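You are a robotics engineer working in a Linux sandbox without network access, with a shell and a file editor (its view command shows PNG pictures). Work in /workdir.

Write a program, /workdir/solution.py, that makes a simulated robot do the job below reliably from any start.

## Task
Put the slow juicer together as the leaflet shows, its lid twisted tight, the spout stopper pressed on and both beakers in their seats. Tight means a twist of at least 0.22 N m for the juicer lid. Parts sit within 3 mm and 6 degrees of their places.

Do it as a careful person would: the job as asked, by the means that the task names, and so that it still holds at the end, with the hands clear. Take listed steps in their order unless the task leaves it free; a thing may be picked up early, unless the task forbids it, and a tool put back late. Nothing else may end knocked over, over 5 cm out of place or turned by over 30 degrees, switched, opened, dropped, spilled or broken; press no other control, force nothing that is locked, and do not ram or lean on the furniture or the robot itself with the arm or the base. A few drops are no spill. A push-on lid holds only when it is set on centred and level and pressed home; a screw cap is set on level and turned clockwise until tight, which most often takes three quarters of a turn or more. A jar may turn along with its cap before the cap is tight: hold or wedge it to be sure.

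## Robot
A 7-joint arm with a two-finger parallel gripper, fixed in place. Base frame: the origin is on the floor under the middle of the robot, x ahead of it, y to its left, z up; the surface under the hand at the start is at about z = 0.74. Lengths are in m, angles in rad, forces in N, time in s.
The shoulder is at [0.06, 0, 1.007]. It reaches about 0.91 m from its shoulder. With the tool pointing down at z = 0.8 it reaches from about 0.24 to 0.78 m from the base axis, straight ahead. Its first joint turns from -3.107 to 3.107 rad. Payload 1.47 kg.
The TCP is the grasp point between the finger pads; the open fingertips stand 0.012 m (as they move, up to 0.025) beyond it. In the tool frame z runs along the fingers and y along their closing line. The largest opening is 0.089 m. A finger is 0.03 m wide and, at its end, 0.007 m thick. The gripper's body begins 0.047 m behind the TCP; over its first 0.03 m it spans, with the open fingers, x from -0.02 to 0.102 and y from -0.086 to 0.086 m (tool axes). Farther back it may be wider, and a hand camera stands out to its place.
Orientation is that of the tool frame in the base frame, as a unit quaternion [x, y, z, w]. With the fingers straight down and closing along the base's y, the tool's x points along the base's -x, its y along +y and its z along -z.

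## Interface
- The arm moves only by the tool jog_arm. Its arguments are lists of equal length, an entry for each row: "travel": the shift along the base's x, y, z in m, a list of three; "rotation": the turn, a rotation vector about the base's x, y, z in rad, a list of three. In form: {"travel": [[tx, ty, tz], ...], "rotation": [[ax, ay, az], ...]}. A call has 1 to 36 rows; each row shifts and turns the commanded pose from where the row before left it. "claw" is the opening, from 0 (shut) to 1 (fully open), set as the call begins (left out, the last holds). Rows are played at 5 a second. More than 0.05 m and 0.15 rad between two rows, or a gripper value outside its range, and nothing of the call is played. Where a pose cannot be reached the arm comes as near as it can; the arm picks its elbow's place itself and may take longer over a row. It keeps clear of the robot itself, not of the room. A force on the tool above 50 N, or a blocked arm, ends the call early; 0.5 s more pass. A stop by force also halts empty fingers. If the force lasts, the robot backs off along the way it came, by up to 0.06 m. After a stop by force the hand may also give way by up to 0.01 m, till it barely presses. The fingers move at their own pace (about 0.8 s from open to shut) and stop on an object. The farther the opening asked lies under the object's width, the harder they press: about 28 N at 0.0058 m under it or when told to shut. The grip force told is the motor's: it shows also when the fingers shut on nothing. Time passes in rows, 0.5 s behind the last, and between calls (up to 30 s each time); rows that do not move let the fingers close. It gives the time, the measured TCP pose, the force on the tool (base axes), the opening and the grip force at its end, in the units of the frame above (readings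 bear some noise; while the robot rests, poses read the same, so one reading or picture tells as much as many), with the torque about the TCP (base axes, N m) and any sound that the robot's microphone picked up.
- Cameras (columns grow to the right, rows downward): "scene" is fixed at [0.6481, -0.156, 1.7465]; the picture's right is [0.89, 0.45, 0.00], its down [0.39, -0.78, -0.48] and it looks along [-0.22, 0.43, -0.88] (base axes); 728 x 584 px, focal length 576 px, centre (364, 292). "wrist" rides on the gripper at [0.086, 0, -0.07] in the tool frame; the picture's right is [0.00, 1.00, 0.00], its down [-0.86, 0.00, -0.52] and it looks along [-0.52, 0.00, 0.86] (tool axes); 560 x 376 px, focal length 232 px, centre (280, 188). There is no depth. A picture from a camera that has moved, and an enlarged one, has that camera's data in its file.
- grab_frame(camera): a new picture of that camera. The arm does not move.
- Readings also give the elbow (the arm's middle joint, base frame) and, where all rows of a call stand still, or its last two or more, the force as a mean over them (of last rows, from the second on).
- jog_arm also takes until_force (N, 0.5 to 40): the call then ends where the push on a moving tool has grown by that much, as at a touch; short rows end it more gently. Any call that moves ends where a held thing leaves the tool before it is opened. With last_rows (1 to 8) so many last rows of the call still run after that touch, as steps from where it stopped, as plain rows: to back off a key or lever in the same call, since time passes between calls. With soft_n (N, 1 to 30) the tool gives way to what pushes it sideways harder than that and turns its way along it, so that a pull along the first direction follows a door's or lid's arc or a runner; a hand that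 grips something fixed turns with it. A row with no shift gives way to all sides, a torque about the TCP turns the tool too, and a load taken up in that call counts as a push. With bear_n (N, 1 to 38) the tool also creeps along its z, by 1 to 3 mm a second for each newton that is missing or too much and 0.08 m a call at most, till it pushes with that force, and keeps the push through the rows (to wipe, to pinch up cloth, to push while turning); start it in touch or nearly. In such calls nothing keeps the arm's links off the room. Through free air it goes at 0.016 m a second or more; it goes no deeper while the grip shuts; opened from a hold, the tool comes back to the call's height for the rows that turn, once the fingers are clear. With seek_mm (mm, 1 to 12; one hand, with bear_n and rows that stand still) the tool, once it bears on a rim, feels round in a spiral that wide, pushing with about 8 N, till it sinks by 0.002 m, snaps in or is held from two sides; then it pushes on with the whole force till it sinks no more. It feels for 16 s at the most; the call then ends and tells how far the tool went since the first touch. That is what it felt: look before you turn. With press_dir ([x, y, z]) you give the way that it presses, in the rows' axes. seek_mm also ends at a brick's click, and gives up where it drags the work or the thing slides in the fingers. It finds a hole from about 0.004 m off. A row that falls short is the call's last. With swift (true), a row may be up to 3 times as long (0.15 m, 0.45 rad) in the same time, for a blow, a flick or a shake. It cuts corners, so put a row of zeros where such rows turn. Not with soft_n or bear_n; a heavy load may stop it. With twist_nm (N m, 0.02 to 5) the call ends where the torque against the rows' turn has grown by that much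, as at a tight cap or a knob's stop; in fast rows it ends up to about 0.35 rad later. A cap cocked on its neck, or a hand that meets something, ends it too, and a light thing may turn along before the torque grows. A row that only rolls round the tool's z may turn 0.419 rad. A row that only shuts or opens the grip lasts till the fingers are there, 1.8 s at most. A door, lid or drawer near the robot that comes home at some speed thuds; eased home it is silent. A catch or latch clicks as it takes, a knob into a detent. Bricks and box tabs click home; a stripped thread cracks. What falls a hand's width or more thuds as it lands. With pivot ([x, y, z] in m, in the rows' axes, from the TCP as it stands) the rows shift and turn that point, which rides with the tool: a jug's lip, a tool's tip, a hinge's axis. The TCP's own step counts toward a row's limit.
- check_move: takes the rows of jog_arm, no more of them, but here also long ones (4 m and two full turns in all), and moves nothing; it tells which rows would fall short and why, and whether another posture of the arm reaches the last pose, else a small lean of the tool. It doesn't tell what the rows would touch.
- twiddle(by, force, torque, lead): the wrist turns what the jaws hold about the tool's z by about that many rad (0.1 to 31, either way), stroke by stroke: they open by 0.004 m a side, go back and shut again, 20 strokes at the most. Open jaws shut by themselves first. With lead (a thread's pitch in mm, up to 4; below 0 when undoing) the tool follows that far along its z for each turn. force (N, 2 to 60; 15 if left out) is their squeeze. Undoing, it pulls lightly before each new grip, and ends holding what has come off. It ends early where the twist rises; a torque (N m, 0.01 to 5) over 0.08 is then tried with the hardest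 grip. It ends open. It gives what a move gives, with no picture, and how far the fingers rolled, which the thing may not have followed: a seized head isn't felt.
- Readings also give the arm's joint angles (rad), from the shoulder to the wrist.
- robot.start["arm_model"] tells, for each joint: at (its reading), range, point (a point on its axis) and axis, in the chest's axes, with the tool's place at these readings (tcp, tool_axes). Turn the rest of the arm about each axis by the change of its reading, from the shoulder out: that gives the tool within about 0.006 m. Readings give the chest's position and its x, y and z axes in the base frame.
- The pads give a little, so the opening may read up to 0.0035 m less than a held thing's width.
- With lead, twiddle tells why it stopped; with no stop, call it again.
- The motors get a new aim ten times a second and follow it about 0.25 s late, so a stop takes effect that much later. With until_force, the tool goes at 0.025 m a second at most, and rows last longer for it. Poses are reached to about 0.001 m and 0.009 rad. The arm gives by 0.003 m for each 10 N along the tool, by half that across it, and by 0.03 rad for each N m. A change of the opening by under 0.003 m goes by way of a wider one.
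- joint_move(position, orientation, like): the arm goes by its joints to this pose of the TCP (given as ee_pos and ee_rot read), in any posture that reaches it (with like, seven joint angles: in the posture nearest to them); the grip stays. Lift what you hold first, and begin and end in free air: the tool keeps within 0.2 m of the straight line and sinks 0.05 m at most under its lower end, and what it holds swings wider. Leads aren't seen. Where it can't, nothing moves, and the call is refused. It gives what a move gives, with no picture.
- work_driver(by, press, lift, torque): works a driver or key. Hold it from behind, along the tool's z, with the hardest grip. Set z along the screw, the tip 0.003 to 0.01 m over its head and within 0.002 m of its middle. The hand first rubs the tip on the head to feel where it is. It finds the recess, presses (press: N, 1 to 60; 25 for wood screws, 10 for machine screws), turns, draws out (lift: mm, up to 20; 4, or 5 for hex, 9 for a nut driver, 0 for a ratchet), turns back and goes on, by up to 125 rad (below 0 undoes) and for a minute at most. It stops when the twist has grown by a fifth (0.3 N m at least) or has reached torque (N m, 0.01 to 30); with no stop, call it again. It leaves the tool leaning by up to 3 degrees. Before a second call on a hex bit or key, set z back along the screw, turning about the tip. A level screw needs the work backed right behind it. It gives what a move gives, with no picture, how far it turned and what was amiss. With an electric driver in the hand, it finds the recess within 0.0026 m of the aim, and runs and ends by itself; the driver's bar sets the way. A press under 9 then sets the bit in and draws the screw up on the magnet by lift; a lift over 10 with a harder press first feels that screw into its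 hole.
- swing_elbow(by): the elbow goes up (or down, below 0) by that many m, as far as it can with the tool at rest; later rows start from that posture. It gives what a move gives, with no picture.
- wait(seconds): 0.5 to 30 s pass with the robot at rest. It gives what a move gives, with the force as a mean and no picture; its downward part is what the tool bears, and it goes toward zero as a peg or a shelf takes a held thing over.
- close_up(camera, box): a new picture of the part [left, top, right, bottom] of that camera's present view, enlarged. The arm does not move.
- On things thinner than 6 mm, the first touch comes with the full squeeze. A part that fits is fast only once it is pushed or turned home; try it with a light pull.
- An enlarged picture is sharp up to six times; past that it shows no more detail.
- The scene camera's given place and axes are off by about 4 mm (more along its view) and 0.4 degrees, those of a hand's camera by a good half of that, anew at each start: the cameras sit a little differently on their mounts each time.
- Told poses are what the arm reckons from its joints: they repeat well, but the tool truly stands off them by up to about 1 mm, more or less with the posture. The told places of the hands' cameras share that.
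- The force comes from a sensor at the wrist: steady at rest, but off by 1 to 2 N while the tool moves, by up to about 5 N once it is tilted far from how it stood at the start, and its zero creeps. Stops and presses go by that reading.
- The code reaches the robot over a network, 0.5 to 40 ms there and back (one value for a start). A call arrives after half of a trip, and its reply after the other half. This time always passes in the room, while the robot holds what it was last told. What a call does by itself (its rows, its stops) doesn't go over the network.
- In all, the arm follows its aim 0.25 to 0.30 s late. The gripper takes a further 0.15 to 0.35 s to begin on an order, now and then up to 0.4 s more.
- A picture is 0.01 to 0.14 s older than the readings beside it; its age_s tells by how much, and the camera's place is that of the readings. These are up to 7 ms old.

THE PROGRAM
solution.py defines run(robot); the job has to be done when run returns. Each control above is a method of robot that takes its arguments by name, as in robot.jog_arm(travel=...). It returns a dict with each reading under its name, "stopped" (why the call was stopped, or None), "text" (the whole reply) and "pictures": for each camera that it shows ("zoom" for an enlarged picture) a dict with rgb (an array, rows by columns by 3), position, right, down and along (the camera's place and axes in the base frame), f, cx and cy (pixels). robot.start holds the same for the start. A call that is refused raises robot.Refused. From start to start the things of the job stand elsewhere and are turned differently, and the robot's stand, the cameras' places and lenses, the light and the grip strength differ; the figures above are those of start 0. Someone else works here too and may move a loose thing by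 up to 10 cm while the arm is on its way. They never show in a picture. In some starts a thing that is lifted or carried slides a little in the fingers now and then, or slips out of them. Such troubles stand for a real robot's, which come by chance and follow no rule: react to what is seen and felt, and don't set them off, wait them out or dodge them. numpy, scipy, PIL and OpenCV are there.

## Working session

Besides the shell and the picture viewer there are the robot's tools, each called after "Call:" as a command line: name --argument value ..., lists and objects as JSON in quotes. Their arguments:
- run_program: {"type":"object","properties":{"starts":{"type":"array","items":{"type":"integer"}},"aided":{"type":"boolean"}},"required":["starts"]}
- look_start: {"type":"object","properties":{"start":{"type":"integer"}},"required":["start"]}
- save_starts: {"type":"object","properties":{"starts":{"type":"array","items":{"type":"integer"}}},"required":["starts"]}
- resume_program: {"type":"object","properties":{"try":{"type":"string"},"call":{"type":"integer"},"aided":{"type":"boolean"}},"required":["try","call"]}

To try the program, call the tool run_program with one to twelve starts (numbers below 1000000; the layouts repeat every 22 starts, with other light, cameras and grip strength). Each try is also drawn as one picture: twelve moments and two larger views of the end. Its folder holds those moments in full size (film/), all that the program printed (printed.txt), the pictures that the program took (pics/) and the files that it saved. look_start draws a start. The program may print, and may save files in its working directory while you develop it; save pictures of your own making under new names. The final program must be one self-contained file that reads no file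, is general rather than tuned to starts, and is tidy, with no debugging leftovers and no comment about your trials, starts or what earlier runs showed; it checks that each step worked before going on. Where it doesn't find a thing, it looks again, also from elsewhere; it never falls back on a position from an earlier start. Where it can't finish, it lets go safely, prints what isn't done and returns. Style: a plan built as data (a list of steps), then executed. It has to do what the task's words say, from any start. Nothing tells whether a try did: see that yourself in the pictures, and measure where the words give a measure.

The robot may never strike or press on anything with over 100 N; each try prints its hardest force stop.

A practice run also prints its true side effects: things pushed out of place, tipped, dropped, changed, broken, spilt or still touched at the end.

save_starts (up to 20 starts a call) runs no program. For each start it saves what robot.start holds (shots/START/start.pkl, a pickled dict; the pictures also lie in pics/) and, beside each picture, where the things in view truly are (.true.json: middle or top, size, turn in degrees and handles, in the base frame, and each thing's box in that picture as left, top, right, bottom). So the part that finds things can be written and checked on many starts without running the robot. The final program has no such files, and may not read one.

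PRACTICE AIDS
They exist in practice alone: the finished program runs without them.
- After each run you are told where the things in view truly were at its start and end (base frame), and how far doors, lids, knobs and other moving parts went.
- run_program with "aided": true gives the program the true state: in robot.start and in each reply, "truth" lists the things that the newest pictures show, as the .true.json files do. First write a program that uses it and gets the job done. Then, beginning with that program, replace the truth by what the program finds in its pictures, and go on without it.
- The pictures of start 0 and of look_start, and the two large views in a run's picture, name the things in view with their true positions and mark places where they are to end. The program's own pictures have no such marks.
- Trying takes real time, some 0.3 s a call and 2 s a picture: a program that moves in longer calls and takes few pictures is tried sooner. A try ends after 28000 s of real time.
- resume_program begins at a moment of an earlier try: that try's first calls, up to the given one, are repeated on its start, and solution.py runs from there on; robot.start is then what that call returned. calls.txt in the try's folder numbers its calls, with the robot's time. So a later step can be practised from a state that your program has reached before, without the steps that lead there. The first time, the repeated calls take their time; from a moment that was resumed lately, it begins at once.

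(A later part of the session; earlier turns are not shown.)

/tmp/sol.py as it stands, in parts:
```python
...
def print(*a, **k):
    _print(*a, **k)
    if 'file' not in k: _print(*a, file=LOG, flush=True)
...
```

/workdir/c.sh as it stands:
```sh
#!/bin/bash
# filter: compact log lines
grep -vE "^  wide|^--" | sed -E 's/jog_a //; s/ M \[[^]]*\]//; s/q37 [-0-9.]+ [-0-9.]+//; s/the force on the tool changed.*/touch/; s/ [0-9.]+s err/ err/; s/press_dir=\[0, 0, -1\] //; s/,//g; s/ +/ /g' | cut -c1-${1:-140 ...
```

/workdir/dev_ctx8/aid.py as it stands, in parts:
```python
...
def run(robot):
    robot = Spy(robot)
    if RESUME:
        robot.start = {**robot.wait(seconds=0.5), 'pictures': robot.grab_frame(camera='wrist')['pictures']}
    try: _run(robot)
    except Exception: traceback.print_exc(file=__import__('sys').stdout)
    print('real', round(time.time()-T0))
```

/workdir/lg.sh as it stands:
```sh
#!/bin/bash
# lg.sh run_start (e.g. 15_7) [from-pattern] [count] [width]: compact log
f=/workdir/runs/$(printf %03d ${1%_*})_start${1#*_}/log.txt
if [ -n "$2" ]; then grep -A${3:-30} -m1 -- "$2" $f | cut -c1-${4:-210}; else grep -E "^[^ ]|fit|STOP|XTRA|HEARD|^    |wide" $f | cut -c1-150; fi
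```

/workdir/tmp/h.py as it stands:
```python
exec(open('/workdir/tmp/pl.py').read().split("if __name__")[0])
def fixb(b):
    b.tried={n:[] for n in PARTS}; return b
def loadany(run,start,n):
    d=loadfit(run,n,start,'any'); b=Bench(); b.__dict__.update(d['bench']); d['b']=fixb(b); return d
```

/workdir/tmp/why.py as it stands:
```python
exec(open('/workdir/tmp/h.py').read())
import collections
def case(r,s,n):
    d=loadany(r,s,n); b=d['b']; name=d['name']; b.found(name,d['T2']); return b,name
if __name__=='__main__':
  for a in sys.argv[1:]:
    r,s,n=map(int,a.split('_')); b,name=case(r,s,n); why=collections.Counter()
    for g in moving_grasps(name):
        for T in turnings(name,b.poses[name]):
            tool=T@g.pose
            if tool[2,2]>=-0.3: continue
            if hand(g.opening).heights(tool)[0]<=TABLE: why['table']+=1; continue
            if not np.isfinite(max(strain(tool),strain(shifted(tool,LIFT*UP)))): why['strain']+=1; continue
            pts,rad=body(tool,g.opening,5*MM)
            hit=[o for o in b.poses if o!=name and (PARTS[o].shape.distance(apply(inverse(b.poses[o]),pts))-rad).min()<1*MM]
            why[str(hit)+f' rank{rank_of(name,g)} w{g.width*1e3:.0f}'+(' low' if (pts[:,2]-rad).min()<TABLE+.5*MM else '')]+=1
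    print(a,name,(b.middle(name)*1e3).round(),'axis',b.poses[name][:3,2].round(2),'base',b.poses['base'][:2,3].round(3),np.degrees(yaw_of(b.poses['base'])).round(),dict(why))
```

Call:
run_program --starts '[46,47,48,49,50,51,52,53]' --aided true

```text
start 46: the program ran to its end; ended at 1494 s after 479 calls; force stops 0; side effects: none; picture: runs/024_start46/film.png
truly, at the start (base frame, m): juicer base middle [0.523, 0.393, 0.815], turned -30.0 degrees; juice beaker middle [0.165, 0.628, 0.78], turned -35.0 degrees; pulp beaker middle [0.779, 0.032, 0.78], turned 56.0 degrees; juice sieve middle [0.178, 0.411, 0.755], turned -50.0 degrees; juicer bowl middle [0.303, 0.723, 0.767], turned 105.0 degrees; pulp gate middle [0.402, 0.215, 0.762], turned -8.0 degrees; sealing ring middle [0.631, 0.162, 0.746], turned 126.0 degrees; wiper cage middle [0.828, 0.231, 0.773], turned -91.0 degrees; strainer basket middle [0.554, 0.129, 0.781], turned -131.0 degrees; juicer auger middle [0.7, -0.073, 0.782], turned -133.0 degrees; feed hopper middle [0.079, 0.527, 0.76], turned -48.0 degrees; food pusher middle [0.744, 0.106, 0.783], turned 44.0 degrees; spout stopper middle [0.315, 0.37, 0.75], turned -36.0 degrees; juicer lid middle [0.241, 0.531, 0.79], turned -45.0 degrees; small drying stand middle [0.402, 0.215, 0.746], turned -8.0 degrees
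truly, at the end (base frame, m): juicer base middle [0.523, 0.393, 0.815], turned -30.0 degrees; juice beaker middle [0.615, 0.34, 0.793], turned -14.0 degrees; pulp beaker middle [0.432, 0.447, 0.793], turned 72.0 degrees; juice sieve middle [0.288, 0.402, 0.765], turned -53.0 degrees; juicer bowl middle [0.303, 0.723, 0.767], turned 105.0 degrees; pulp gate middle [0.402, 0.215, 0.762], turned -8.0 degrees; sealing ring middle [0.631, 0.162, 0.746], turned 126.0 degrees; wiper cage middle [0.828, 0.231, 0.773], turned -91.0 degrees; strainer basket middle [0.554, 0.129, 0.781], turned -131.0 degrees; juicer auger middle [0.7, -0.073, 0.782], turned -133.0 degrees; feed hopper middle [0.079, 0.527, 0.76], turned -48.0 degrees; food pusher middle [0.744, 0.106, 0.783], turned 44.0 degrees; spout stopper middle [0.315, 0.369, 0.75], turned -36.0 degrees; juicer lid middle [0.241, 0.531, 0.79], turned -45.0 degrees
set in juice beaker: dropped on purpose
set in sieve: dropped on purpose
Traceback (most recent call last):
  File "solution.py", line 2002, in run
    try: _run(robot)
         ~~~~^^^^^^^
  File "solution.py", line 1913, in run
    if not carry_out(job, step, errors):
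           ~~~~~~~~~^^^^^^^^^^^^^^^^^^^
  File "solution.py", line 2027, in carry_out
    ok = _carry2(job, step, errors)
  File "solution.py", line 1996, in carry_out
    return _carry(job, step, errors)
  File "solution.py", line 1903, in carry_out
    getattr(job, step.action.replace(" ", "_"))(step)
    ~~~~~~~~~~~~~~~~~~~~~~~~~~~~~~~~~~~~~~~~~~~^^^^^^
  File "solution.py", line 1828, in set_in
    self.find("base", step.part)
    ~~~~~~~~~^^^^^^^^^^^^^^^^^^^
  File "solution.py", line 1535, in find
    for merit, T in self.examinations(wide, name, visited[name]) if fallen else self.sightings(wide, name):
                    ^^^^^^^^^^^^^^^^^^^^^^^^^^^^^^^^^^^^^^^^^^^^^^^^^^^^^^^^^^^^^^^^^^^^^^^^^^^^^^^^^^^^^^
  File "solution.py", line 1513, in examinations
    self.travel(tool, claw=1.0)
    ~~~~~~~~~~~^^^^^^^^^^^^^^^^
  File "solution.py", line 1450, in travel
    if self.arm.follow(best_way(self.bench, self.arm.aim, goal, gap, load, floor), **how):
       ~~~~~~~~~~~~~~~^^^^^^^^^^^^^^^^^^^^^^^^^^^^^^^^^^^^^^^^^^^^^^^^^^^^^^^^^^^^^^^^^^^
  File "solution.py", line 794, in follow
    self.take(self.robot.jog_arm(
              ~~~~~~~~~~~~~~~~~~^
  File "solution.py", line 1933, in g
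    if time.time() - T0 > CAP: raise SystemError('real-time cap')
                               ^^^^^^^^^^^^^^^^^^^^^^^^^^^^^^^^^^
SystemError: real-time cap
real 2707

start 47: the program ran to its end; ended at 1035 s after 507 calls; force stops 0; side effects: none; picture: runs/024_start47/film.png
truly, at the start (base frame, m): juicer base middle [0.476, 0.466, 0.815], turned -55.0 degrees; juice beaker middle [0.205, 0.647, 0.78], turned 111.0 degrees; pulp beaker middle [0.754, -0.008, 0.78], turned -64.0 degrees; juice sieve middle [0.318, 0.384, 0.755], turned 131.0 degrees; juicer bowl middle [0.326, 0.738, 0.767], turned -32.0 degrees; pulp gate middle [0.419, 0.201, 0.762], turned -29.0 degrees; sealing ring middle [0.551, 0.198, 0.746], turned -63.0 degrees; wiper cage middle [0.741, 0.236, 0.773], turned -163.0 degrees; strainer basket middle [0.622, 0.145, 0.781], turned -150.0 degrees; juicer auger middle [0.621, 0.301, 0.782], turned -55.0 degrees; feed hopper middle [0.007, 0.66, 0.76], turned 113.0 degrees; food pusher middle [0.459, 0.268, 0.783], turned -54.0 degrees; spout stopper middle [0.394, 0.299, 0.75], turned -170.0 degrees; juicer lid middle [0.165, 0.461, 0.79], turned -61.0 degrees; small drying stand middle [0.419, 0.201, 0.746], turned -29.0 degrees
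truly, at the end (base frame, m): juicer base middle [0.406, 0.474, 0.815], turned -51.0 degrees; juice beaker middle [0.473, 0.393, 0.793], turned 0.0 degrees; pulp beaker middle [0.338, 0.557, 0.793], turned 65.0 degrees; juice sieve middle [0.474, 0.393, 0.83], turned -130.0 degrees; juicer bowl middle [0.407, 0.473, 0.882], turned -52.0 degrees; pulp gate middle [0.352, 0.543, 0.877], turned -142.0 degrees; wiper cage middle [0.404, 0.474, 0.893], turned -156.0 degrees; strainer basket middle [0.404, 0.475, 0.901], turned -111.0 degrees; juicer auger middle [0.405, 0.475, 0.916], turned -31.0 degrees; feed hopper middle [0.406, 0.475, 1.008], turned 70.0 degrees; food pusher middle [0.405, 0.474, 1.004], turned -23.0 degrees; spout stopper middle [0.458, 0.408, 0.881], turned -58.0 degrees; juicer lid middle [0.406, 0.475, 0.952], turned 92.0 degrees; small drying stand middle [0.418, 0.201, 0.746], turned -29.0 degrees
measure base: the base is no longer where it was seen
set in gate: dropped on purpose
set in ring: dropped on purpose
set in lid: dropped on purpose
The juicer is put together.
real 2243

start 48: the program ran to its end; ended at 1404 s after 606 calls; force stops 0; side effects: juicer lid broken; picture: runs/024_start48/film.png
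truly, at the start (base frame, m): juicer base middle [0.462, 0.378, 0.815], turned -45.0 degrees; juice beaker middle [0.137, 0.624, 0.78], turned -32.0 degrees; pulp beaker middle [0.66, -0.015, 0.78], turned -23.0 degrees; juice sieve middle [0.351, 0.247, 0.755], turned -59.0 degrees; juicer bowl middle [0.337, 0.657, 0.767], turned 53.0 degrees; pulp gate middle [0.446, 0.169, 0.762], turned -44.0 degrees; sealing ring middle [0.3, 0.364, 0.746], turned 54.0 degrees; wiper cage middle [0.818, 0.139, 0.773], turned 150.0 degrees; strainer basket middle [0.553, 0.135, 0.781], turned 7.0 degrees; juicer auger middle [0.433, 0.051, 0.782], turned 171.0 degrees; feed hopper middle [0.031, 0.561, 0.76], turned -17.0 degrees; food pusher middle [0.671, 0.227, 0.783], turned -91.0 degrees; spout stopper middle [0.603, 0.392, 0.75], turned 45.0 degrees; juicer lid middle [0.189, 0.434, 0.79], turned -47.0 degrees; small drying stand middle [0.446, 0.169, 0.746], turned -44.0 degrees
truly, at the end (base frame, m): juicer base middle [0.462, 0.378, 0.815], turned -45.0 degrees; juice beaker middle [0.537, 0.304, 0.793], turned -152.0 degrees; pulp beaker middle [0.386, 0.453, 0.793], turned 97.0 degrees; juice sieve middle [0.537, 0.305, 0.83], turned -89.0 degrees; juicer bowl middle [0.464, 0.377, 0.882], turned -45.0 degrees; pulp gate middle [0.186, 0.309, 0.742], turned -92.0 degrees; wiper cage middle [0.46, 0.378, 0.893], turned -153.0 degrees; strainer basket middle [0.461, 0.379, 0.901], turned 36.0 degrees; juicer auger middle [0.463, 0.378, 0.916], turned -160.0 degrees; food pusher middle [0.671, 0.227, 0.783], turned -91.0 degrees; spout stopper middle [0.522, 0.318, 0.881], turned -90.0 degrees; juicer lid middle [-7.812, -0.46, -60.011], turned 58.0 degrees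; small drying stand middle [0.447, 0.168, 0.746], turned -44.0 degrees; slow juicer leaflet middle [0.674, 0.545, 0.873], turned -52.0 degrees
is no way to grasp the gate
set in gate: there is no way to grasp the gate
set in gate: there is no way to grasp the gate
set in gate: there is no way to grasp the gate
set in gate: there is no way to grasp the gate
set in gate: there is no way to grasp the gate
set in gate: there is no way to grasp the gate
set in gate: there is no way to grasp the gate
set in gate: there is no way to grasp the gate
GAVE UP gate
set in lid: dropped on purpose
set in lid: the lid is nowhere to be seen
set in lid: the lid is nowhere to be seen
Traceback (most recent call last):
  File "solution.py", line 2002, in run
    try: _run(robot)
         ~~~~^^^^^^^
  File "solution.py", line 1913, in run
    if not carry_out(job, step, errors):
           ~~~~~~~~~^^^^^^^^^^^^^^^^^^^
  File "solution.py", line 2027, in carry_out
    ok = _carry2(job, step, errors)
  File "solution.py", line 1996, in carry_out
    return _carry(job, step, errors)
  File "solution.py", line 1903, in carry_out
    getattr(job, step.action.replace(" ", "_"))(step)
    ~~~~~~~~~~~~~~~~~~~~~~~~~~~~~~~~~~~~~~~~~~~^^^^^^
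  File "solution.py", line 1828, in set_in
    self.find("base", step.part)
    ~~~~~~~~~^^^^^^^^^^^^^^^^^^^
  File "solution.py", line 1531, in find
    self.overlook(*lookout)
    ~~~~~~~~~~~~~^^^^^^^^^^
  File "solution.py", line 1465, in overlook
    self.travel(from_polar(angle, np.clip(distance - 0.1, 0.34, 0.58), TABLE + 0.42, lean_y=-0.54), TABLE + 0.2)
    ~~~~~~~~~~~^^^^^^^^^^^^^^^^^^^^^^^^^^^^^^^^^^^^^^^^^^^^^^^^^^^^^^^^^^^^^^^^^^^^^^^^^^^^^^^^^^^^^^^^^^^^^^^^^
  File "solution.py", line 1450, in travel
    if self.arm.follow(best_way(self.bench, self.arm.aim, goal, gap, load, floor), **how):
       ~~~~~~~~~~~~~~~^^^^^^^^^^^^^^^^^^^^^^^^^^^^^^^^^^^^^^^^^^^^^^^^^^^^^^^^^^^^^^^^^^^
  File "solution.py", line 794, in follow
    self.take(self.robot.jog_arm(
              ~~~~~~~~~~~~~~~~~~^
  File "solution.py", line 1933, in g
    if time.time() - T0 > CAP: raise SystemError('real-time cap')
                               ^^^^^^^^^^^^^^^^^^^^^^^^^^^^^^^^^^
SystemError: real-time cap
real 2712

start 49: the program ran to its end; ended at 1434 s after 575 calls; force stops 0; side effects: juicer auger on the floor; picture: runs/024_start49/film.png
truly, at the start (base frame, m): juicer base middle [0.432, 0.38, 0.815], turned -37.0 degrees; juice beaker middle [0.268, 0.62, 0.78], turned -28.0 degrees; pulp beaker middle [0.724, 0.054, 0.78], turned 17.0 degrees; juice sieve middle [0.218, 0.332, 0.755], turned 124.0 degrees; juicer bowl middle [0.395, 0.752, 0.767], turned -97.0 degrees; pulp gate middle [0.394, 0.243, 0.762], turned -53.0 degrees; sealing ring middle [0.543, 0.05, 0.746], turned 42.0 degrees; wiper cage middle [0.7, 0.269, 0.773], turned -149.0 degrees; strainer basket middle [0.614, 0.165, 0.781], turned -29.0 degrees; juicer auger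 middle [0.435, 0.051, 0.782], turned 158.0 degrees; feed hopper middle [0.069, 0.63, 0.76], turned 13.0 degrees; food pusher middle [0.405, 0.157, 0.783], turned -11.0 degrees; spout stopper middle [0.294, 0.259, 0.75], turned -172.0 degrees; juicer lid middle [0.122, 0.436, 0.79], turned 136.0 degrees
truly, at the end (base frame, m): juicer base middle [0.432, 0.38, 0.815], turned -37.0 degrees; juice beaker middle [0.517, 0.317, 0.793], turned -125.0 degrees; pulp beaker middle [0.348, 0.446, 0.793], turned 143.0 degrees; juice sieve middle [0.517, 0.319, 0.83], turned 59.0 degrees; juicer bowl middle [0.434, 0.379, 0.882], turned -37.0 degrees; pulp gate middle [0.362, 0.432, 0.877], turned 54.0 degrees; wiper cage middle [0.432, 0.38, 0.893], turned -125.0 degrees; strainer basket middle [0.432, 0.38, 0.901], turned -6.0 degrees; feed hopper middle [0.069, 0.63, 0.76], turned 13.0 degrees; food pusher middle [0.405, 0.157, 0.783], turned -11.0 degrees; spout stopper middle [0.5, 0.329, 0.881], turned 91.0 degrees; juicer lid middle [0.122, 0.436, 0.79], turned 136.0 degrees
set in ring: stopped in row 8: the held thing left the tool
set in auger: dropped on purpose
Traceback (most recent call last):
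  File "solution.py", line 2002, in run
    try: _run(robot)
         ~~~~^^^^^^^
  File "solution.py", line 1913, in run
    if not carry_out(job, step, errors):
           ~~~~~~~~~^^^^^^^^^^^^^^^^^^^
  File "solution.py", line 2027, in carry_out
    ok = _carry2(job, step, errors)
  File "solution.py", line 1996, in carry_out
    return _carry(job, step, errors)
  File "solution.py", line 1903, in carry_out
    getattr(job, step.action.replace(" ", "_"))(step)
    ~~~~~~~~~~~~~~~~~~~~~~~~~~~~~~~~~~~~~~~~~~~^^^^^^
  File "solution.py", line 1830, in set_in
    self.fetch(step)
    ~~~~~~~~~~^^^^^^
  File "solution.py", line 2010, in _dropfetch
    _fetch(self, step)
    ~~~~~~^^^^^^^^^^^^
  File "solution.py", line 1668, in fetch
    self.move_aside(name, rise)
    ~~~~~~~~~~~~~~~^^^^^^^^^^^^
  File "solution.py", line 1678, in move_aside
    if self.pick(name, grasp, T, rise):
       ~~~~~~~~~^^^^^^^^^^^^^^^^^^^^^^
  File "solution.py", line 1642, in pick
    if self.track(self.look_at(name, margin=0.02), name, 12 * MM) > 15 * MM:
       ~~~~~~~~~~^^^^^^^^^^^^^^^^^^^^^^^^^^^^^^^^^^^^^^^^^^^^^^^^
  File "solution.py", line 1561, in track
    self.find(name)
    ~~~~~~~~~^^^^^^
  File "solution.py", line 1535, in find
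    for merit, T in self.examinations(wide, name, visited[name]) if fallen else self.sightings(wide, name):
                    ^^^^^^^^^^^^^^^^^^^^^^^^^^^^^^^^^^^^^^^^^^^^^^^^^^^^^^^^^^^^^^^^^^^^^^^^^^^^^^^^^^^^^^
  File "solution.py", line 1513, in examinations
    self.travel(tool, claw=1.0)
    ~~~~~~~~~~~^^^^^^^^^^^^^^^^
  File "solution.py", line 1452, in travel
    self.arm.raise_elbow()
    ~~~~~~~~~~~~~~~~~~~~^^
  File "solution.py", line 809, in raise_elbow
    self.take(self.robot.swing_elbow(by=0.3), self.aim)
              ~~~~~~~~~~~~~~~~~~~~~~^^^^^^^^
  File "solution.py", line 1933, in g
    if time.time() - T0 > CAP: raise SystemError('real-time cap')
                               ^^^^^^^^^^^^^^^^^^^^^^^^^^^^^^^^^^
SystemError: real-time cap
real 2710

start 50: the program ran to its end; ended at 1187 s after 549 calls; force stops 0; side effects: none; picture: runs/024_start50/film.png
truly, at the start (base frame, m): juicer base middle [0.481, 0.433, 0.815], turned -56.0 degrees; juice beaker middle [0.076, 0.775, 0.78], turned 53.0 degrees; pulp beaker middle [0.69, -0.046, 0.78], turned -147.0 degrees; juice sieve middle [0.427, 0.141, 0.755], turned 96.0 degrees; juicer bowl middle [0.281, 0.717, 0.767], turned 121.0 degrees; pulp gate middle [0.396, 0.26, 0.762], turned -47.0 degrees; sealing ring middle [0.747, 0.21, 0.746], turned -168.0 degrees; wiper cage middle [0.668, 0.298, 0.773], turned 130.0 degrees; strainer basket middle [0.566, 0.183, 0.781], turned -16.0 degrees; juicer auger middle [0.708, 0.132, 0.782], turned -68.0 degrees; feed hopper middle [0.113, 0.599, 0.76], turned -41.0 degrees; food pusher middle [0.613, 0.081, 0.783], turned 168.0 degrees; spout stopper middle [0.279, 0.301, 0.75], turned -87.0 degrees; juicer lid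 middle [0.221, 0.418, 0.79], turned -135.0 degrees; small drying stand middle [0.396, 0.26, 0.746], turned -47.0 degrees
truly, at the end (base frame, m): juicer base middle [0.481, 0.434, 0.815], turned -56.0 degrees; juice beaker middle [0.541, 0.345, 0.793], turned 56.0 degrees; pulp beaker middle [0.422, 0.522, 0.793], turned -37.0 degrees; juice sieve middle [0.542, 0.345, 0.83], turned -177.0 degrees; juicer bowl middle [0.482, 0.432, 0.882], turned -57.0 degrees; pulp gate middle [0.434, 0.507, 0.877], turned 33.0 degrees; wiper cage middle [0.481, 0.434, 0.893], turned 151.0 degrees; strainer basket middle [0.481, 0.434, 0.901], turned 21.0 degrees; juicer auger middle [0.48, 0.434, 0.916], turned -35.0 degrees; feed hopper middle [0.481, 0.434, 1.008], turned -61.0 degrees; food pusher middle [0.482, 0.434, 1.004], turned -94.0 degrees; spout stopper middle [0.527, 0.362, 0.881], turned -24.0 degrees; juicer lid middle [0.481, 0.434, 0.952], turned 33.0 degrees; small drying stand middle [0.396, 0.259, 0.746], turned -47.0 degrees
set in sieve: dropped on purpose
set in lid: dropped on purpose
set in pusher: dropped on purpose
The juicer is put together.
real 2399

start 51: the program ran to its end; ended at 1258 s after 532 calls; force stops 0; side effects: juicer hopper on the floor; picture: runs/024_start51/film.png
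truly, at the start (base frame, m): juicer base middle [0.476, 0.505, 0.815], turned -44.0 degrees; juice beaker middle [0.262, 0.669, 0.78], turned -105.0 degrees; pulp beaker middle [0.747, 0.074, 0.78], turned -21.0 degrees; juice sieve middle [0.275, 0.475, 0.755], turned -147.0 degrees; juicer bowl middle [0.203, 0.81, 0.767], turned 60.0 degrees; pulp gate middle [0.361, 0.41, 0.762], turned -27.0 degrees; sealing ring middle [0.378, 0.279, 0.746], turned -14.0 degrees; wiper cage middle [0.697, 0.325, 0.773], turned -69.0 degrees; strainer basket middle [0.619, 0.208, 0.781], turned 115.0 degrees; juicer auger middle [0.489, 0.177, 0.782], turned -130.0 degrees; feed hopper middle [0.028, 0.669, 0.76], turned 28.0 degrees; food pusher middle [0.446, 0.249, 0.783], turned -165.0 degrees; spout stopper middle [0.519, 0.254, 0.75], turned 147.0 degrees; juicer lid middle [0.165, 0.568, 0.79], turned -49.0 degrees
truly, at the end (base frame, m): juicer base middle [0.476, 0.505, 0.815], turned -44.0 degrees; juice beaker middle [0.554, 0.432, 0.793], turned -74.0 degrees; pulp beaker middle [0.399, 0.578, 0.793], turned -35.0 degrees; juice sieve middle [0.555, 0.433, 0.83], turned 138.0 degrees; juicer bowl middle [0.478, 0.504, 0.882], turned -44.0 degrees; pulp gate middle [0.414, 0.566, 0.877], turned 47.0 degrees; wiper cage middle [0.476, 0.506, 0.893], turned -68.0 degrees; strainer basket middle [0.476, 0.506, 0.901], turned 147.0 degrees; juicer auger middle [0.476, 0.505, 0.916], turned 69.0 degrees; food pusher middle [0.446, 0.249, 0.783], turned -165.0 degrees; spout stopper middle [0.537, 0.447, 0.881], turned 72.0 degrees; juicer lid middle [0.476, 0.506, 0.952], turned 105.0 degrees; slow juicer leaflet middle [0.736, 0.585, 0.873], turned -40.0 degrees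; small drying stand middle [0.362, 0.41, 0.746], turned -27.0 degrees
set in auger: dropped on purpose
set in auger: the auger does not go into its seat
set in hopper: dropped on purpose
Traceback (most recent call last):
  File "solution.py", line 2002, in run
    try: _run(robot)
         ~~~~^^^^^^^
  File "solution.py", line 1913, in run
    if not carry_out(job, step, errors):
           ~~~~~~~~~^^^^^^^^^^^^^^^^^^^
  File "solution.py", line 2027, in carry_out
    ok = _carry2(job, step, errors)
  File "solution.py", line 1996, in carry_out
    return _carry(job, step, errors)
  File "solution.py", line 1903, in carry_out
    getattr(job, step.action.replace(" ", "_"))(step)
    ~~~~~~~~~~~~~~~~~~~~~~~~~~~~~~~~~~~~~~~~~~~^^^^^^
  File "solution.py", line 1828, in set_in
    self.find("base", step.part)
    ~~~~~~~~~^^^^^^^^^^^^^^^^^^^
  File "solution.py", line 1535, in find
    for merit, T in self.examinations(wide, name, visited[name]) if fallen else self.sightings(wide, name):
                    ^^^^^^^^^^^^^^^^^^^^^^^^^^^^^^^^^^^^^^^^^^^^^^^^^^^^^^^^^^^^^^^^^^^^^^^^^^^^^^^^^^^^^^
  File "solution.py", line 1513, in examinations
    self.travel(tool, claw=1.0)
    ~~~~~~~~~~~^^^^^^^^^^^^^^^^
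  File "solution.py", line 1450, in travel
    if self.arm.follow(best_way(self.bench, self.arm.aim, goal, gap, load, floor), **how):
       ~~~~~~~~~~~~~~~^^^^^^^^^^^^^^^^^^^^^^^^^^^^^^^^^^^^^^^^^^^^^^^^^^^^^^^^^^^^^^^^^^^
  File "solution.py", line 794, in follow
    self.take(self.robot.jog_arm(
              ~~~~~~~~~~~~~~~~~~^
  File "solution.py", line 1933, in g
    if time.time() - T0 > CAP: raise SystemError('real-time cap')
                               ^^^^^^^^^^^^^^^^^^^^^^^^^^^^^^^^^^
SystemError: real-time cap
real 2723

start 52: the program ran to its end; ended at 1528 s after 559 calls; force stops 0; side effects: none; picture: runs/024_start52/film.png
truly, at the start (base frame, m): juicer base middle [0.41, 0.539, 0.815], turned -47.0 degrees; juice beaker middle [0.166, 0.796, 0.78], turned -135.0 degrees; pulp beaker middle [0.669, 0.133, 0.78], turned 27.0 degrees; juice sieve middle [0.237, 0.515, 0.755], turned 112.0 degrees; juicer bowl middle [0.296, 0.756, 0.767], turned 48.0 degrees; pulp gate middle [0.266, 0.381, 0.762], turned -30.0 degrees; sealing ring middle [0.384, 0.268, 0.746], turned 171.0 degrees; wiper cage middle [0.632, 0.433, 0.773], turned -124.0 degrees; strainer basket middle [0.556, 0.332, 0.781], turned 31.0 degrees; juicer auger middle [0.481, 0.207, 0.782], turned 18.0 degrees; feed hopper middle [0.027, 0.777, 0.76], turned -32.0 degrees; food pusher middle [0.706, 0.307, 0.783], turned -34.0 degrees; spout stopper middle [0.356, 0.441, 0.75], turned 110.0 degrees; juicer lid middle [0.141, 0.611, 0.79], turned 35.0 degrees; small drying stand middle [0.266, 0.381, 0.746], turned -30.0 degrees
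truly, at the end (base frame, m): juicer base middle [0.41, 0.539, 0.815], turned -47.0 degrees; juice beaker middle [0.482, 0.46, 0.793], turned -122.0 degrees; pulp beaker middle [0.338, 0.617, 0.793], turned 131.0 degrees; juice sieve middle [0.403, 0.4, 0.755], turned 88.0 degrees; juicer bowl middle [0.411, 0.538, 0.882], turned -48.0 degrees; pulp gate middle [0.266, 0.381, 0.762], turned -30.0 degrees; sealing ring middle [0.384, 0.268, 0.746], turned 171.0 degrees; wiper cage middle [0.632, 0.433, 0.773], turned -124.0 degrees; strainer basket middle [0.556, 0.332, 0.781], turned 31.0 degrees; juicer auger middle [0.481, 0.207, 0.782], turned 18.0 degrees; feed hopper middle [0.027, 0.777, 0.76], turned -32.0 degrees; food pusher middle [0.706, 0.307, 0.783], turned -34.0 degrees; spout stopper middle [0.44, 0.433, 0.763], turned 139.0 degrees; juicer lid middle [0.141, 0.611, 0.79], turned 35.0 degrees; small drying stand middle [0.266, 0.381, 0.746], turned -30.0 degrees
ere is no way to grasp the sieve
set in sieve: there is no way to grasp the sieve
set in sieve: there is no way to grasp the sieve
set in sieve: there is no way to grasp the sieve
set in sieve: there is no way to grasp the sieve
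set in sieve: there is no way to grasp the sieve
GAVE UP sieve
press on stopper: the fingers met something on their way round the stopper
press on stopper: the fingers met something on their way round the stopper
press on stopper: dropped on purpose
press on stopper: the stopper is nowhere to be seen
press on stopper: the stopper is nowhere to be seen
press on stopper: the stopper is nowhere to be seen
press on stopper: the stopper is nowhere to be seen
Traceback (most recent call last):
  File "solution.py", line 2002, in run
    try: _run(robot)
         ~~~~^^^^^^^
  File "solution.py", line 1913, in run
    if not carry_out(job, step, errors):
           ~~~~~~~~~^^^^^^^^^^^^^^^^^^^
  File "solution.py", line 2027, in carry_out
    ok = _carry2(job, step, errors)
  File "solution.py", line 1996, in carry_out
    return _carry(job, step, errors)
  File "solution.py", line 1903, in carry_out
    getattr(job, step.action.replace(" ", "_"))(step)
    ~~~~~~~~~~~~~~~~~~~~~~~~~~~~~~~~~~~~~~~~~~~^^^^^^
  File "solution.py", line 1840, in press_on
    self.fetch(step)
    ~~~~~~~~~~^^^^^^
  File "solution.py", line 2010, in _dropfetch
    _fetch(self, step)
    ~~~~~~^^^^^^^^^^^^
  File "solution.py", line 1664, in fetch
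    self.find(name)
    ~~~~~~~~~^^^^^^
  File "solution.py", line 1535, in find
    for merit, T in self.examinations(wide, name, visited[name]) if fallen else self.sightings(wide, name):
                    ^^^^^^^^^^^^^^^^^^^^^^^^^^^^^^^^^^^^^^^^^^^^^^^^^^^^^^^^^^^^^^^^^^^^^^^^^^^^^^^^^^^^^^
  File "solution.py", line 1514, in examinations
    views.append(self.arm.look(middle + (shape.radius + spread + 0.02) * np.r_[np.eye(3), -np.eye(3)]))
                 ~~~~~~~~~~~~~^^^^^^^^^^^^^^^^^^^^^^^^^^^^^^^^^^^^^^^^^^^^^^^^^^^^^^^^^^^^^^^^^^^^^^^^
  File "solution.py", line 1963, in _spylook
    v = _look(self, points); LAST['gap'] = self.gap
  File "solution.py", line 842, in look
    picture = self.robot.close_up(camera="wrist", box=box)["pictures"]["zoom"]
              ~~~~~~~~~~~~~~~~~~~^^^^^^^^^^^^^^^^^^^^^^^^^
  File "solution.py", line 1933, in g
    if time.time() - T0 > CAP: raise SystemError('real-time cap')
                               ^^^^^^^^^^^^^^^^^^^^^^^^^^^^^^^^^^
SystemError: real-time cap
real 2701

start 53: the program ran to its end; ended at 602 s after 298 calls; force stops 0; side effects: none; picture: runs/024_start53/film.png
truly, at the start (base frame, m): juicer base middle [0.485, 0.333, 0.815], turned -45.0 degrees; juice beaker middle [0.157, 0.75, 0.78], turned 19.0 degrees; pulp beaker middle [0.776, 0.077, 0.78], turned 99.0 degrees; juice sieve middle [0.315, 0.289, 0.755], turned 101.0 degrees; juicer bowl middle [0.311, 0.636, 0.767], turned -57.0 degrees; pulp gate middle [0.424, 0.125, 0.762], turned -35.0 degrees; sealing ring middle [0.601, 0.053, 0.746], turned 96.0 degrees; wiper cage middle [0.646, 0.167, 0.773], turned 131.0 degrees; strainer basket middle [0.801, 0.237, 0.781], turned -178.0 degrees; juicer auger middle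 [0.54, -0.001, 0.782], turned 43.0 degrees; feed hopper middle [0.052, 0.649, 0.76], turned -115.0 degrees; food pusher middle [0.483, 0.173, 0.783], turned 33.0 degrees; spout stopper middle [0.684, 0.29, 0.75], turned 83.0 degrees; juicer lid middle [0.216, 0.435, 0.79], turned -64.0 degrees; small drying stand middle [0.424, 0.125, 0.746], turned -35.0 degrees; slow juicer leaflet middle [0.66, 0.578, 0.873], turned -50.0 degrees
truly, at the end (base frame, m): juicer base middle [0.485, 0.333, 0.815], turned -45.0 degrees; juice beaker middle [0.561, 0.258, 0.793], turned 34.0 degrees; pulp beaker middle [0.411, 0.409, 0.793], turned 84.0 degrees; juice sieve middle [0.561, 0.258, 0.83], turned -20.0 degrees; juicer bowl middle [0.487, 0.332, 0.882], turned -45.0 degrees; pulp gate middle [0.424, 0.395, 0.877], turned 46.0 degrees; sealing ring middle [0.485, 0.333, 0.866], turned 141.0 degrees; wiper cage middle [0.485, 0.333, 0.893], turned 147.0 degrees; strainer basket middle [0.567, 0.39, 0.775], turned 70.0 degrees; juicer auger middle [0.54, -0.001, 0.782], turned 43.0 degrees; feed hopper middle [0.052, 0.649, 0.76], turned -115.0 degrees; food pusher middle [0.483, 0.173, 0.783], turned 33.0 degrees; spout stopper middle [0.546, 0.273, 0.881], turned 7.0 degrees; juicer lid middle [0.216, 0.435, 0.79], turned -64.0 degrees
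set in sieve: dropped on purpose
set in basket: dropped on purpose
set in basket: there is no free way for the arm
set in basket: there is no free way for the arm
set in basket: the basket cannot be brought to its seat in this grasp
set in basket: there is no free way for the arm
set in basket: the basket cannot be brought to its seat in this grasp
set in basket: there is no free way for the arm
set in basket: the basket cannot be brought to its seat in this grasp
set in basket: there is no free way for the arm
set in basket: the basket cannot be brought to its seat in this grasp
stand clear of the juicer: there is no free way for the arm
Not done: set in basket; set in auger; set in lid; tighten lid; set in hopper; set in pusher
real 1332
```

```bash
cd /workdir; sed -i "s/except Exception: traceback.print_exc(file=__import__('sys').stdout)/except SystemError: print('CAP')\n    except Exception: traceback.print_exc(file=__import__('sys').stdout)/" dev/aid.py; for s in 46 48 49 51 52 53; do echo "--- $s"; grep -E -A3 "^DROPPED" runs/024_start$s/log.txt | grep -E "DROPPED|n=[0-9]+ claw" | ./c.sh 90| head -12 | grep -A1 DROPPED | tr '\n' ' '; echo; grep -E "^  any" runs/024_start$s/log.txt | grep -v nothing | ./c.sh 120 | head -7; done
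```

```text
--- 46
DROPPED juice beaker 22 of 34  #89 t=152.7 n=5 claw=1 [534.2 390.3 981.1] F [-0.3 0.2 -0.3] gap 88.8 0.1  -- DROPPED sieve 10 of 22  #202 t=455.1 n=5 claw=0.86 [463.2 412.9 959.9] F [-0.2 -0.5 -0.2] gap 77.2 0.0  
 any051 juice beaker merit 1.72 at [508. 528. 34.] tilt 87.0 err [-0.7 -1.1 -0.2] true tilt 87
 any056 juice beaker merit 1.76 at [139. 644. 34.] tilt 87.0 err [-0.9 -0.1 -0.2] true tilt 87
 any061 juice beaker merit 2.09 at [138. 646. 40.] tilt 0.0 err [-0.8 -0.2 0. ] true tilt 0
 any073 sieve merit 0.71 at [298. 403. 16.] tilt 180.0 err [10. 0.9 -9.5] true tilt 159
 any074 sieve merit 0.68 at [290. 392. 35.] tilt 72.0 err [ 2.5 -9.6 10.1] true tilt 159
 any075 sieve merit 0.24 at [430. 445. 68.] tilt 0.5 err [142.2 43.2 43.4] true tilt 159
 any076 sieve merit 0.72 at [298. 392. 33.] tilt 64.2 err [ 10.4 -10.1 7.7] true tilt 159
--- 48
DROPPED bowl 6 of 19  #125 t=200.2 n=5 claw=0.27 [358.1 528.7 939.7] F [-0.4 -0.2 -0.4] gap 24.1 0.0  -- DROPPED gate 7 of 17  #201 t=369.7 n=5 claw=0.47 [386.3 345.5 984.2] F [0.2 0.2 -0.2] gap 41.9 0.1 HEARD thud  -- DROPPED lid 16 of 19  #486 t=1118.7 n=3 claw=0.65 [461.8 378.5 1075.1] F [-0.6 0.0 -0.9] gap 58.4 0.1 HEARD thu 
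 any065 bowl merit 2.26 at [314. 574. 28.] tilt 0.0 err [0.7 1.4 0.5] true tilt 0
 any088 gate merit 0.52 at [449. 175. 2.] tilt 90.0 err [ 262.7 -117.3 -11. ] true tilt 90
 any089 gate merit 0.48 at [389. 369. 59.] tilt 59.4 err [203.2 76.6 46. ] true tilt 90
 any090 gate merit 0.84 at [394. 361. 24.] tilt 75.9 err [208.4 68.8 11.5] true tilt 90
 any091 gate merit 0.00 at [406. 388. 20.] tilt 84.6 err [219.6 95.8 6.6] true tilt 90
 any092 gate merit 0.89 at [406. 426. 149.] tilt 12.9 err [220. 134.3 136.5] true tilt 90
 any093 gate merit 0.78 at [396. 433. 155.] tilt 12.4 err [210.2 140.8 142.4] true tilt 90
--- 49
DROPPED auger 14 of 22  #293 t=538.3 n=5 claw=0.40 [489.6 314.3 1061.3] F [0.1 -0.3 -0.2] gap 34.8 0.1 HEARD thud 
 any096 ring merit 2.00 at [540. 78. 6.] tilt 0.0 err [-0.5 -0.1 0. ] true tilt 0
 any126 auger merit 0.24 at [523. 318. 85.] tilt 13.3 err [1223.3 2232.9 796.6] true tilt 81
 any127 auger merit 0.57 at [422. 383. 202.] tilt 19.3 err [1121.9 2297.7 913.7] true tilt 81
 any128 auger merit 0.82 at [-52. 866. 47.] tilt 67.7 err [ 648.1 2780.5 758.7] true tilt 81
 any129 auger merit 0.74 at [-18. 891. 50.] tilt 149.2 err [ 682.4 2806.4 761.6] true tilt 81
 any131 auger merit 0.61 at [-17. 891. 42.] tilt 0.0 err [ 682.8 2805.6 754.1] true tilt 81
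 any132 auger merit 0.71 at [-40. 876. 29.] tilt 84.0 err [ 660.2 2791.3 741.1] true tilt 81
--- 51
DROPPED auger 11 of 21  #271 t=475.5 n=5 claw=0.40 [452.0 391.9 1032.5] F [-0.5 -0.3 0.3] gap 34.8 0.2 HEARD thud -- DROPPED hopper 21 of 31  #435 t=833.1 n=5 claw=0.21 [348.2 468.3 1052.9] F [0.3 0.5 0.3] gap 18.8 0.0 HEARD thud t 
 any122 auger merit 1.54 at [417. 353. 29.] tilt 84.0 err [ 0.2 -1.1 0.1] true tilt 84
 any127 auger merit 1.80 at [601. 196. 42.] tilt 0.0 err [-0.4 -1.2 0.1] true tilt 0
 any165 hopper merit 0.96 at [805. 412. 31.] tilt 63.0 err [703.5 59.8 740. ] true tilt 63
 any166 hopper merit 0.98 at [783. 419. 47.] tilt 132.0 err [682.5 66.7 755.8] true tilt 63
 any167 hopper merit 0.31 at [362. 403. 38.] tilt 75.0 err [261. 51.3 747.3] true tilt 63
 any168 hopper merit 0.76 at [476. 504. 256.] tilt 8.8 err [374.7 152.1 964.6] true tilt 63
 any169 hopper merit 0.64 at [457. 505. 139.] tilt 13.8 err [355.9 152.9 847.6] true tilt 63
--- 52
DROPPED sieve 13 of 17  #106 t=188.1 n=4 claw=0.86 [482.3 458.7 902.6] F [0.1 -0.2 0.3] gap 76.5 0.1  -- DROPPED stopper 8 of 13  #331 t=1046.0 n=5 claw=0.41 [470.6 470.6 942.3] F [-1.2 -0.2 1.2] gap 36.8 0.1 HEARD thud 
 any056 sieve merit 0.73 at [484. 455. 22.] tilt 21.4 err [79.5 23. -2.3] true tilt 27
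 any057 sieve merit 0.49 at [480. 461. 99.] tilt 16.7 err [75.6 29.2 75.3] true tilt 27
 any058 sieve merit 1.85 at [403. 430. 23.] tilt 26.3 err [-0.6 -1.6 -1.2] true tilt 27
 any059 sieve merit 1.88 at [404. 431. 23.] tilt 26.5 err [-0.5 -1.3 -1.2] true tilt 27
 any060 sieve merit 1.85 at [403. 431. 23.] tilt 26.4 err [-0.6 -1.3 -1.2] true tilt 27
 any061 sieve merit 1.90 at [403. 431. 23.] tilt 26.4 err [-0.5 -1.4 -1.2] true tilt 27
 any062 sieve merit 1.91 at [403. 431. 23.] tilt 26.4 err [-0.6 -1.4 -1.2] true tilt 27
--- 53
DROPPED sieve 18 of 20  #101 t=167.1 n=2 claw=0.86 [561.5 257.9 902.9] F [-0.1 -0.3 0.4] gap 76.8 0.0  -- DROPPED basket 10 of 23  #271 t=495.8 n=5 claw=1 [608.8 376.0 972.0] F [-0.5 -0.7 -0.5] gap 88.8 0.1  
 any057 sieve merit 1.63 at [563. 258. 90.] tilt 0.1 err [ 0.5 -0.1 0.4] true tilt 0
 any116 basket merit 1.30 at [568. 390. 36.] tilt 80.0 err [1. 0.2 1.3] true tilt 80
```

```bash
cd /workdir; grep -E "^  any" runs/024_start48/log.txt | grep "gate merit [1-9]" | ./c.sh 110 | head -2; n=$(grep -E "^  any" runs/024_start48/log.txt | grep "gate merit [1-9]" | head -1 | cut -c6-8); python tmp/why.py 24_48_$((10#$n)) 24_52_58; ./lg.sh 24_53 "any116" 22 | ./c.sh 130; cat tmp/an.py | head -20; grep -E "^  any.*stopper" runs/024_start52/log.txt | grep -v nothing | ./c.sh 110 | head -12
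```

```text
 any094 gate merit 1.68 at [187. 292. 13.] tilt 90.0 err [0.7 0.5 0. ] true tilt 90
 any095 gate merit 1.73 at [187. 292. 13.] tilt 90.0 err [0.6 0.4 0. ] true tilt 90
24_48_94 gate [187. 292. 753.] axis [-1.    0.03  0.  ] base [0.46 0.38] -45.0 {'strain': 12, '[] rankinf w36': 2, "['lid'] rankinf w36": 2, 'table': 12}
24_52_58 sieve [403. 430. 763.] axis [-0.33 -0.3   0.9 ] base [0.41 0.54] -47.0 {'strain': 238, 'table': 406, "['base'] rank0 w76": 4, "['base', 'stopper'] rank0 w76": 4, "['base', 'juice beaker', 'stopper'] rank0 w76": 2, "['base', 'juice beaker', 'stopper'] rank0 w76 low": 2, "['base'] rank0 w76 low": 2, "['base', 'juice beaker'] rank0 w76": 4, "['base', 'juice beaker'] rank1 w76": 6, "['base', 'juice beaker', 'stopper'] rank1 w76": 4}
 any116 basket merit 1.30 at [568. 390. 36.] tilt 80.0 err [1. 0.2 1.3] true tilt 80
 #285 t=553.5 n=21 claw=1.00 [582.0 395.0 891.7] F [0.2 -0.4 -0.2] gap 88.8 0.0 
 fit117 basket 0.48 d [0.1 -0.2 -0.2] [0.3 0.0 -0.0] at [593.4 358.5 29.1] err [1.4 0.3 1.2] tilt 80/80.0
 #288 t=557.9 n=4 until_force=8 [589.6 392.1 844.2] F [-0.1 -0.5 -0.5] gap 88.8 0.1 
 fit118 basket 0.58 d [0.2 -0.1 -0.0] [0.3 0.0 -0.1] at [593.2 358.7 29.0] err [1.3 0.5 1.2] tilt 80/80.0
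 #291 t=560.1 n=1 [588.7 393.0 835.7] F [-0.6 0.0 -0.7] gap 88.8 0.1 
 #292 t=562.3 n=8 until_force=5 [581.9 395.5 805.8] F [-0.2 -0.3 -0.3] gap 88.8 0.0 
 #293 t=564.1 n=1 claw=0.00 [581.8 394.7 806.2] F [-0.2 -0.3 -0.3] gap 82.1 28.5 
 #294 t=565.4 n=3 [582.2 394.8 841.8] F [0.3 -0.5 -0.8] gap 82.1 28.1 
set in basket: there is no free way for the arm
set in basket: there is no free way for the arm
set in basket: the basket cannot be brought to its seat in this grasp
set in basket: there is no free way for the arm
set in basket: the basket cannot be brought to its seat in this grasp
set in basket: there is no free way for the arm
set in basket: the basket cannot be brought to its seat in this grasp
set in basket: there is no free way for the arm
set in basket: the basket cannot be brought to its seat in this grasp
== 18 stand clear of the juicer call 294 565.4 1275
stand clear of the juicer: there is no free way for the arm
 #295 t=595.2 n=21 until_force=4 [582.2 395.6 806.0] F [-0.2 -0.6 0.0] gap 82.1 27.4 STOP row 10: touch
 #296 t=596.3 n=1 claw=1.00 [582.3 394.5 806.2] F [-0.1 -0.4 -0.5] gap 88.8 0.1 
 #297 t=597.7 n=4 [590.4 392.6 844.7] F [-0.1 -0.3 -0.5] gap 88.8 0.0 
exec(open('/workdir/tmp/pl.py').read().split("if __name__")[0])
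def loadany(run,start,n):
    d=loadfit(run,n,start,'any'); b=Bench(); b.__dict__.update(d['bench']); d['b']=b; return d
if __name__=='__main__':
    ims=[]
    for a in sys.argv[1:]:
        r,s,n=map(int,a.split('_')); d=loadany(r,s,n)
        for v in d['views']: ims.append(overlay(v,[(PARTS[d['name']].shape,d['T2'])],0.8,f"{a} {d['name']} {d['share']:.2f}"))
        ims+= [ims[-1]*0]*(3-len(d['views']))
    mont(ims,'tmp/o.png',3)
 any078 stopper merit 1.73 at [354. 440. 10.] tilt 0.0 err [-0.6 -1.1 0. ] true tilt 0
 any081 stopper merit 2.07 at [354. 440. 10.] tilt 0.0 err [-0.9 -1.3 0. ] true tilt 0
 any084 stopper merit 0.13 at [474. 477. 190.] tilt 23.8 err [ 34.3 44.5 166.7] true tilt 0
 any086 stopper merit 0.19 at [491. 460. 75.] tilt 18.9 err [51.2 26.9 52.4] true tilt 0
 any088 stopper merit 0.21 at [462. 474. 133.] tilt 22.7 err [ 22.2 40.8 109.5] true tilt 0
 any090 stopper merit 0.13 at [475. 481. 193.] tilt 20.0 err [ 34.7 48.1 170.4] true tilt 0
 any092 stopper merit 0.14 at [475. 476. 188.] tilt 15.0 err [ 35.3 42.8 165.4] true tilt 0
```

```bash
cd /workdir; python tmp/an.py 24_46_73 24_52_58 24_48_94 24_52_84; python - <<'E'
import cv2
im=cv2.imread('/workdir/tmp/o.png'); print(im.shape); cv2.imwrite('/workdir/tmp/o.png',cv2.resize(im,None,fx=.85,fy=.85,interpolation=cv2.INTER_AREA))
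E
./lg.sh 24_52 "== 8" 12 | ./c.sh 130
```

```text
(1204, 1344, 3)
== 8 press on stopper call 276 879.3 1737
 #277 t=887.9 n=23 claw=0.37 [358.0 433.0 892.6] F [-0.6 0.5 1.2] gap 32.6 0.0 
 fit76 stopper 0.93 d [0.8 0.7 0.0] [0.0 0.0 0.0] at [355.3 438.7 0.0] err [-0.4 -2.3 0.0] tilt 0/0.0
 #280 t=902.5 n=12 until_force=8 [358.7 433.0 801.7] F [-0.5 -0.4 1.1] gap 32.6 0.1 
 fit77 stopper 0.98 d [-0.3 0.2 0.0] [0.0 0.0 0.0] at [355.0 438.9 0.0] err [-0.7 -2.1 0.0] tilt 0/0.0
 #283 t=904.5 n=1 [359.4 433.5 793.8] F [0.1 0.0 1.0] gap 32.6 0.2 
 #284 t=906.3 n=6 until_force=5 [359.2 434.4 781.5] F [-1.0 -0.4 1.6] gap 32.6 0.1 STOP row 6: touch
press on stopper: the fingers met something on their way round the stopper
 #285 t=907.6 n=4 [358.9 431.9 801.5] F [-0.4 0.1 0.5] gap 32.6 0.1 
 #286 t=913.3 n=25 [299.8 357.4 1159.4] F [-0.5 0.0 1.5] gap 32.6 0.0 
 #287 swing t=914.4 n=0 by=0.30 [299.8 357.0 1159.1] F [-0.5 0.1 1.4] gap 32.6 0.0 XTRA out of reach approached as far as the arm 
 #290 t=921.6 n=26 claw=1.00 [381.5 394.9 907.4] F [-0.9 0.2 1.1] gap 89.0 0.1 
```

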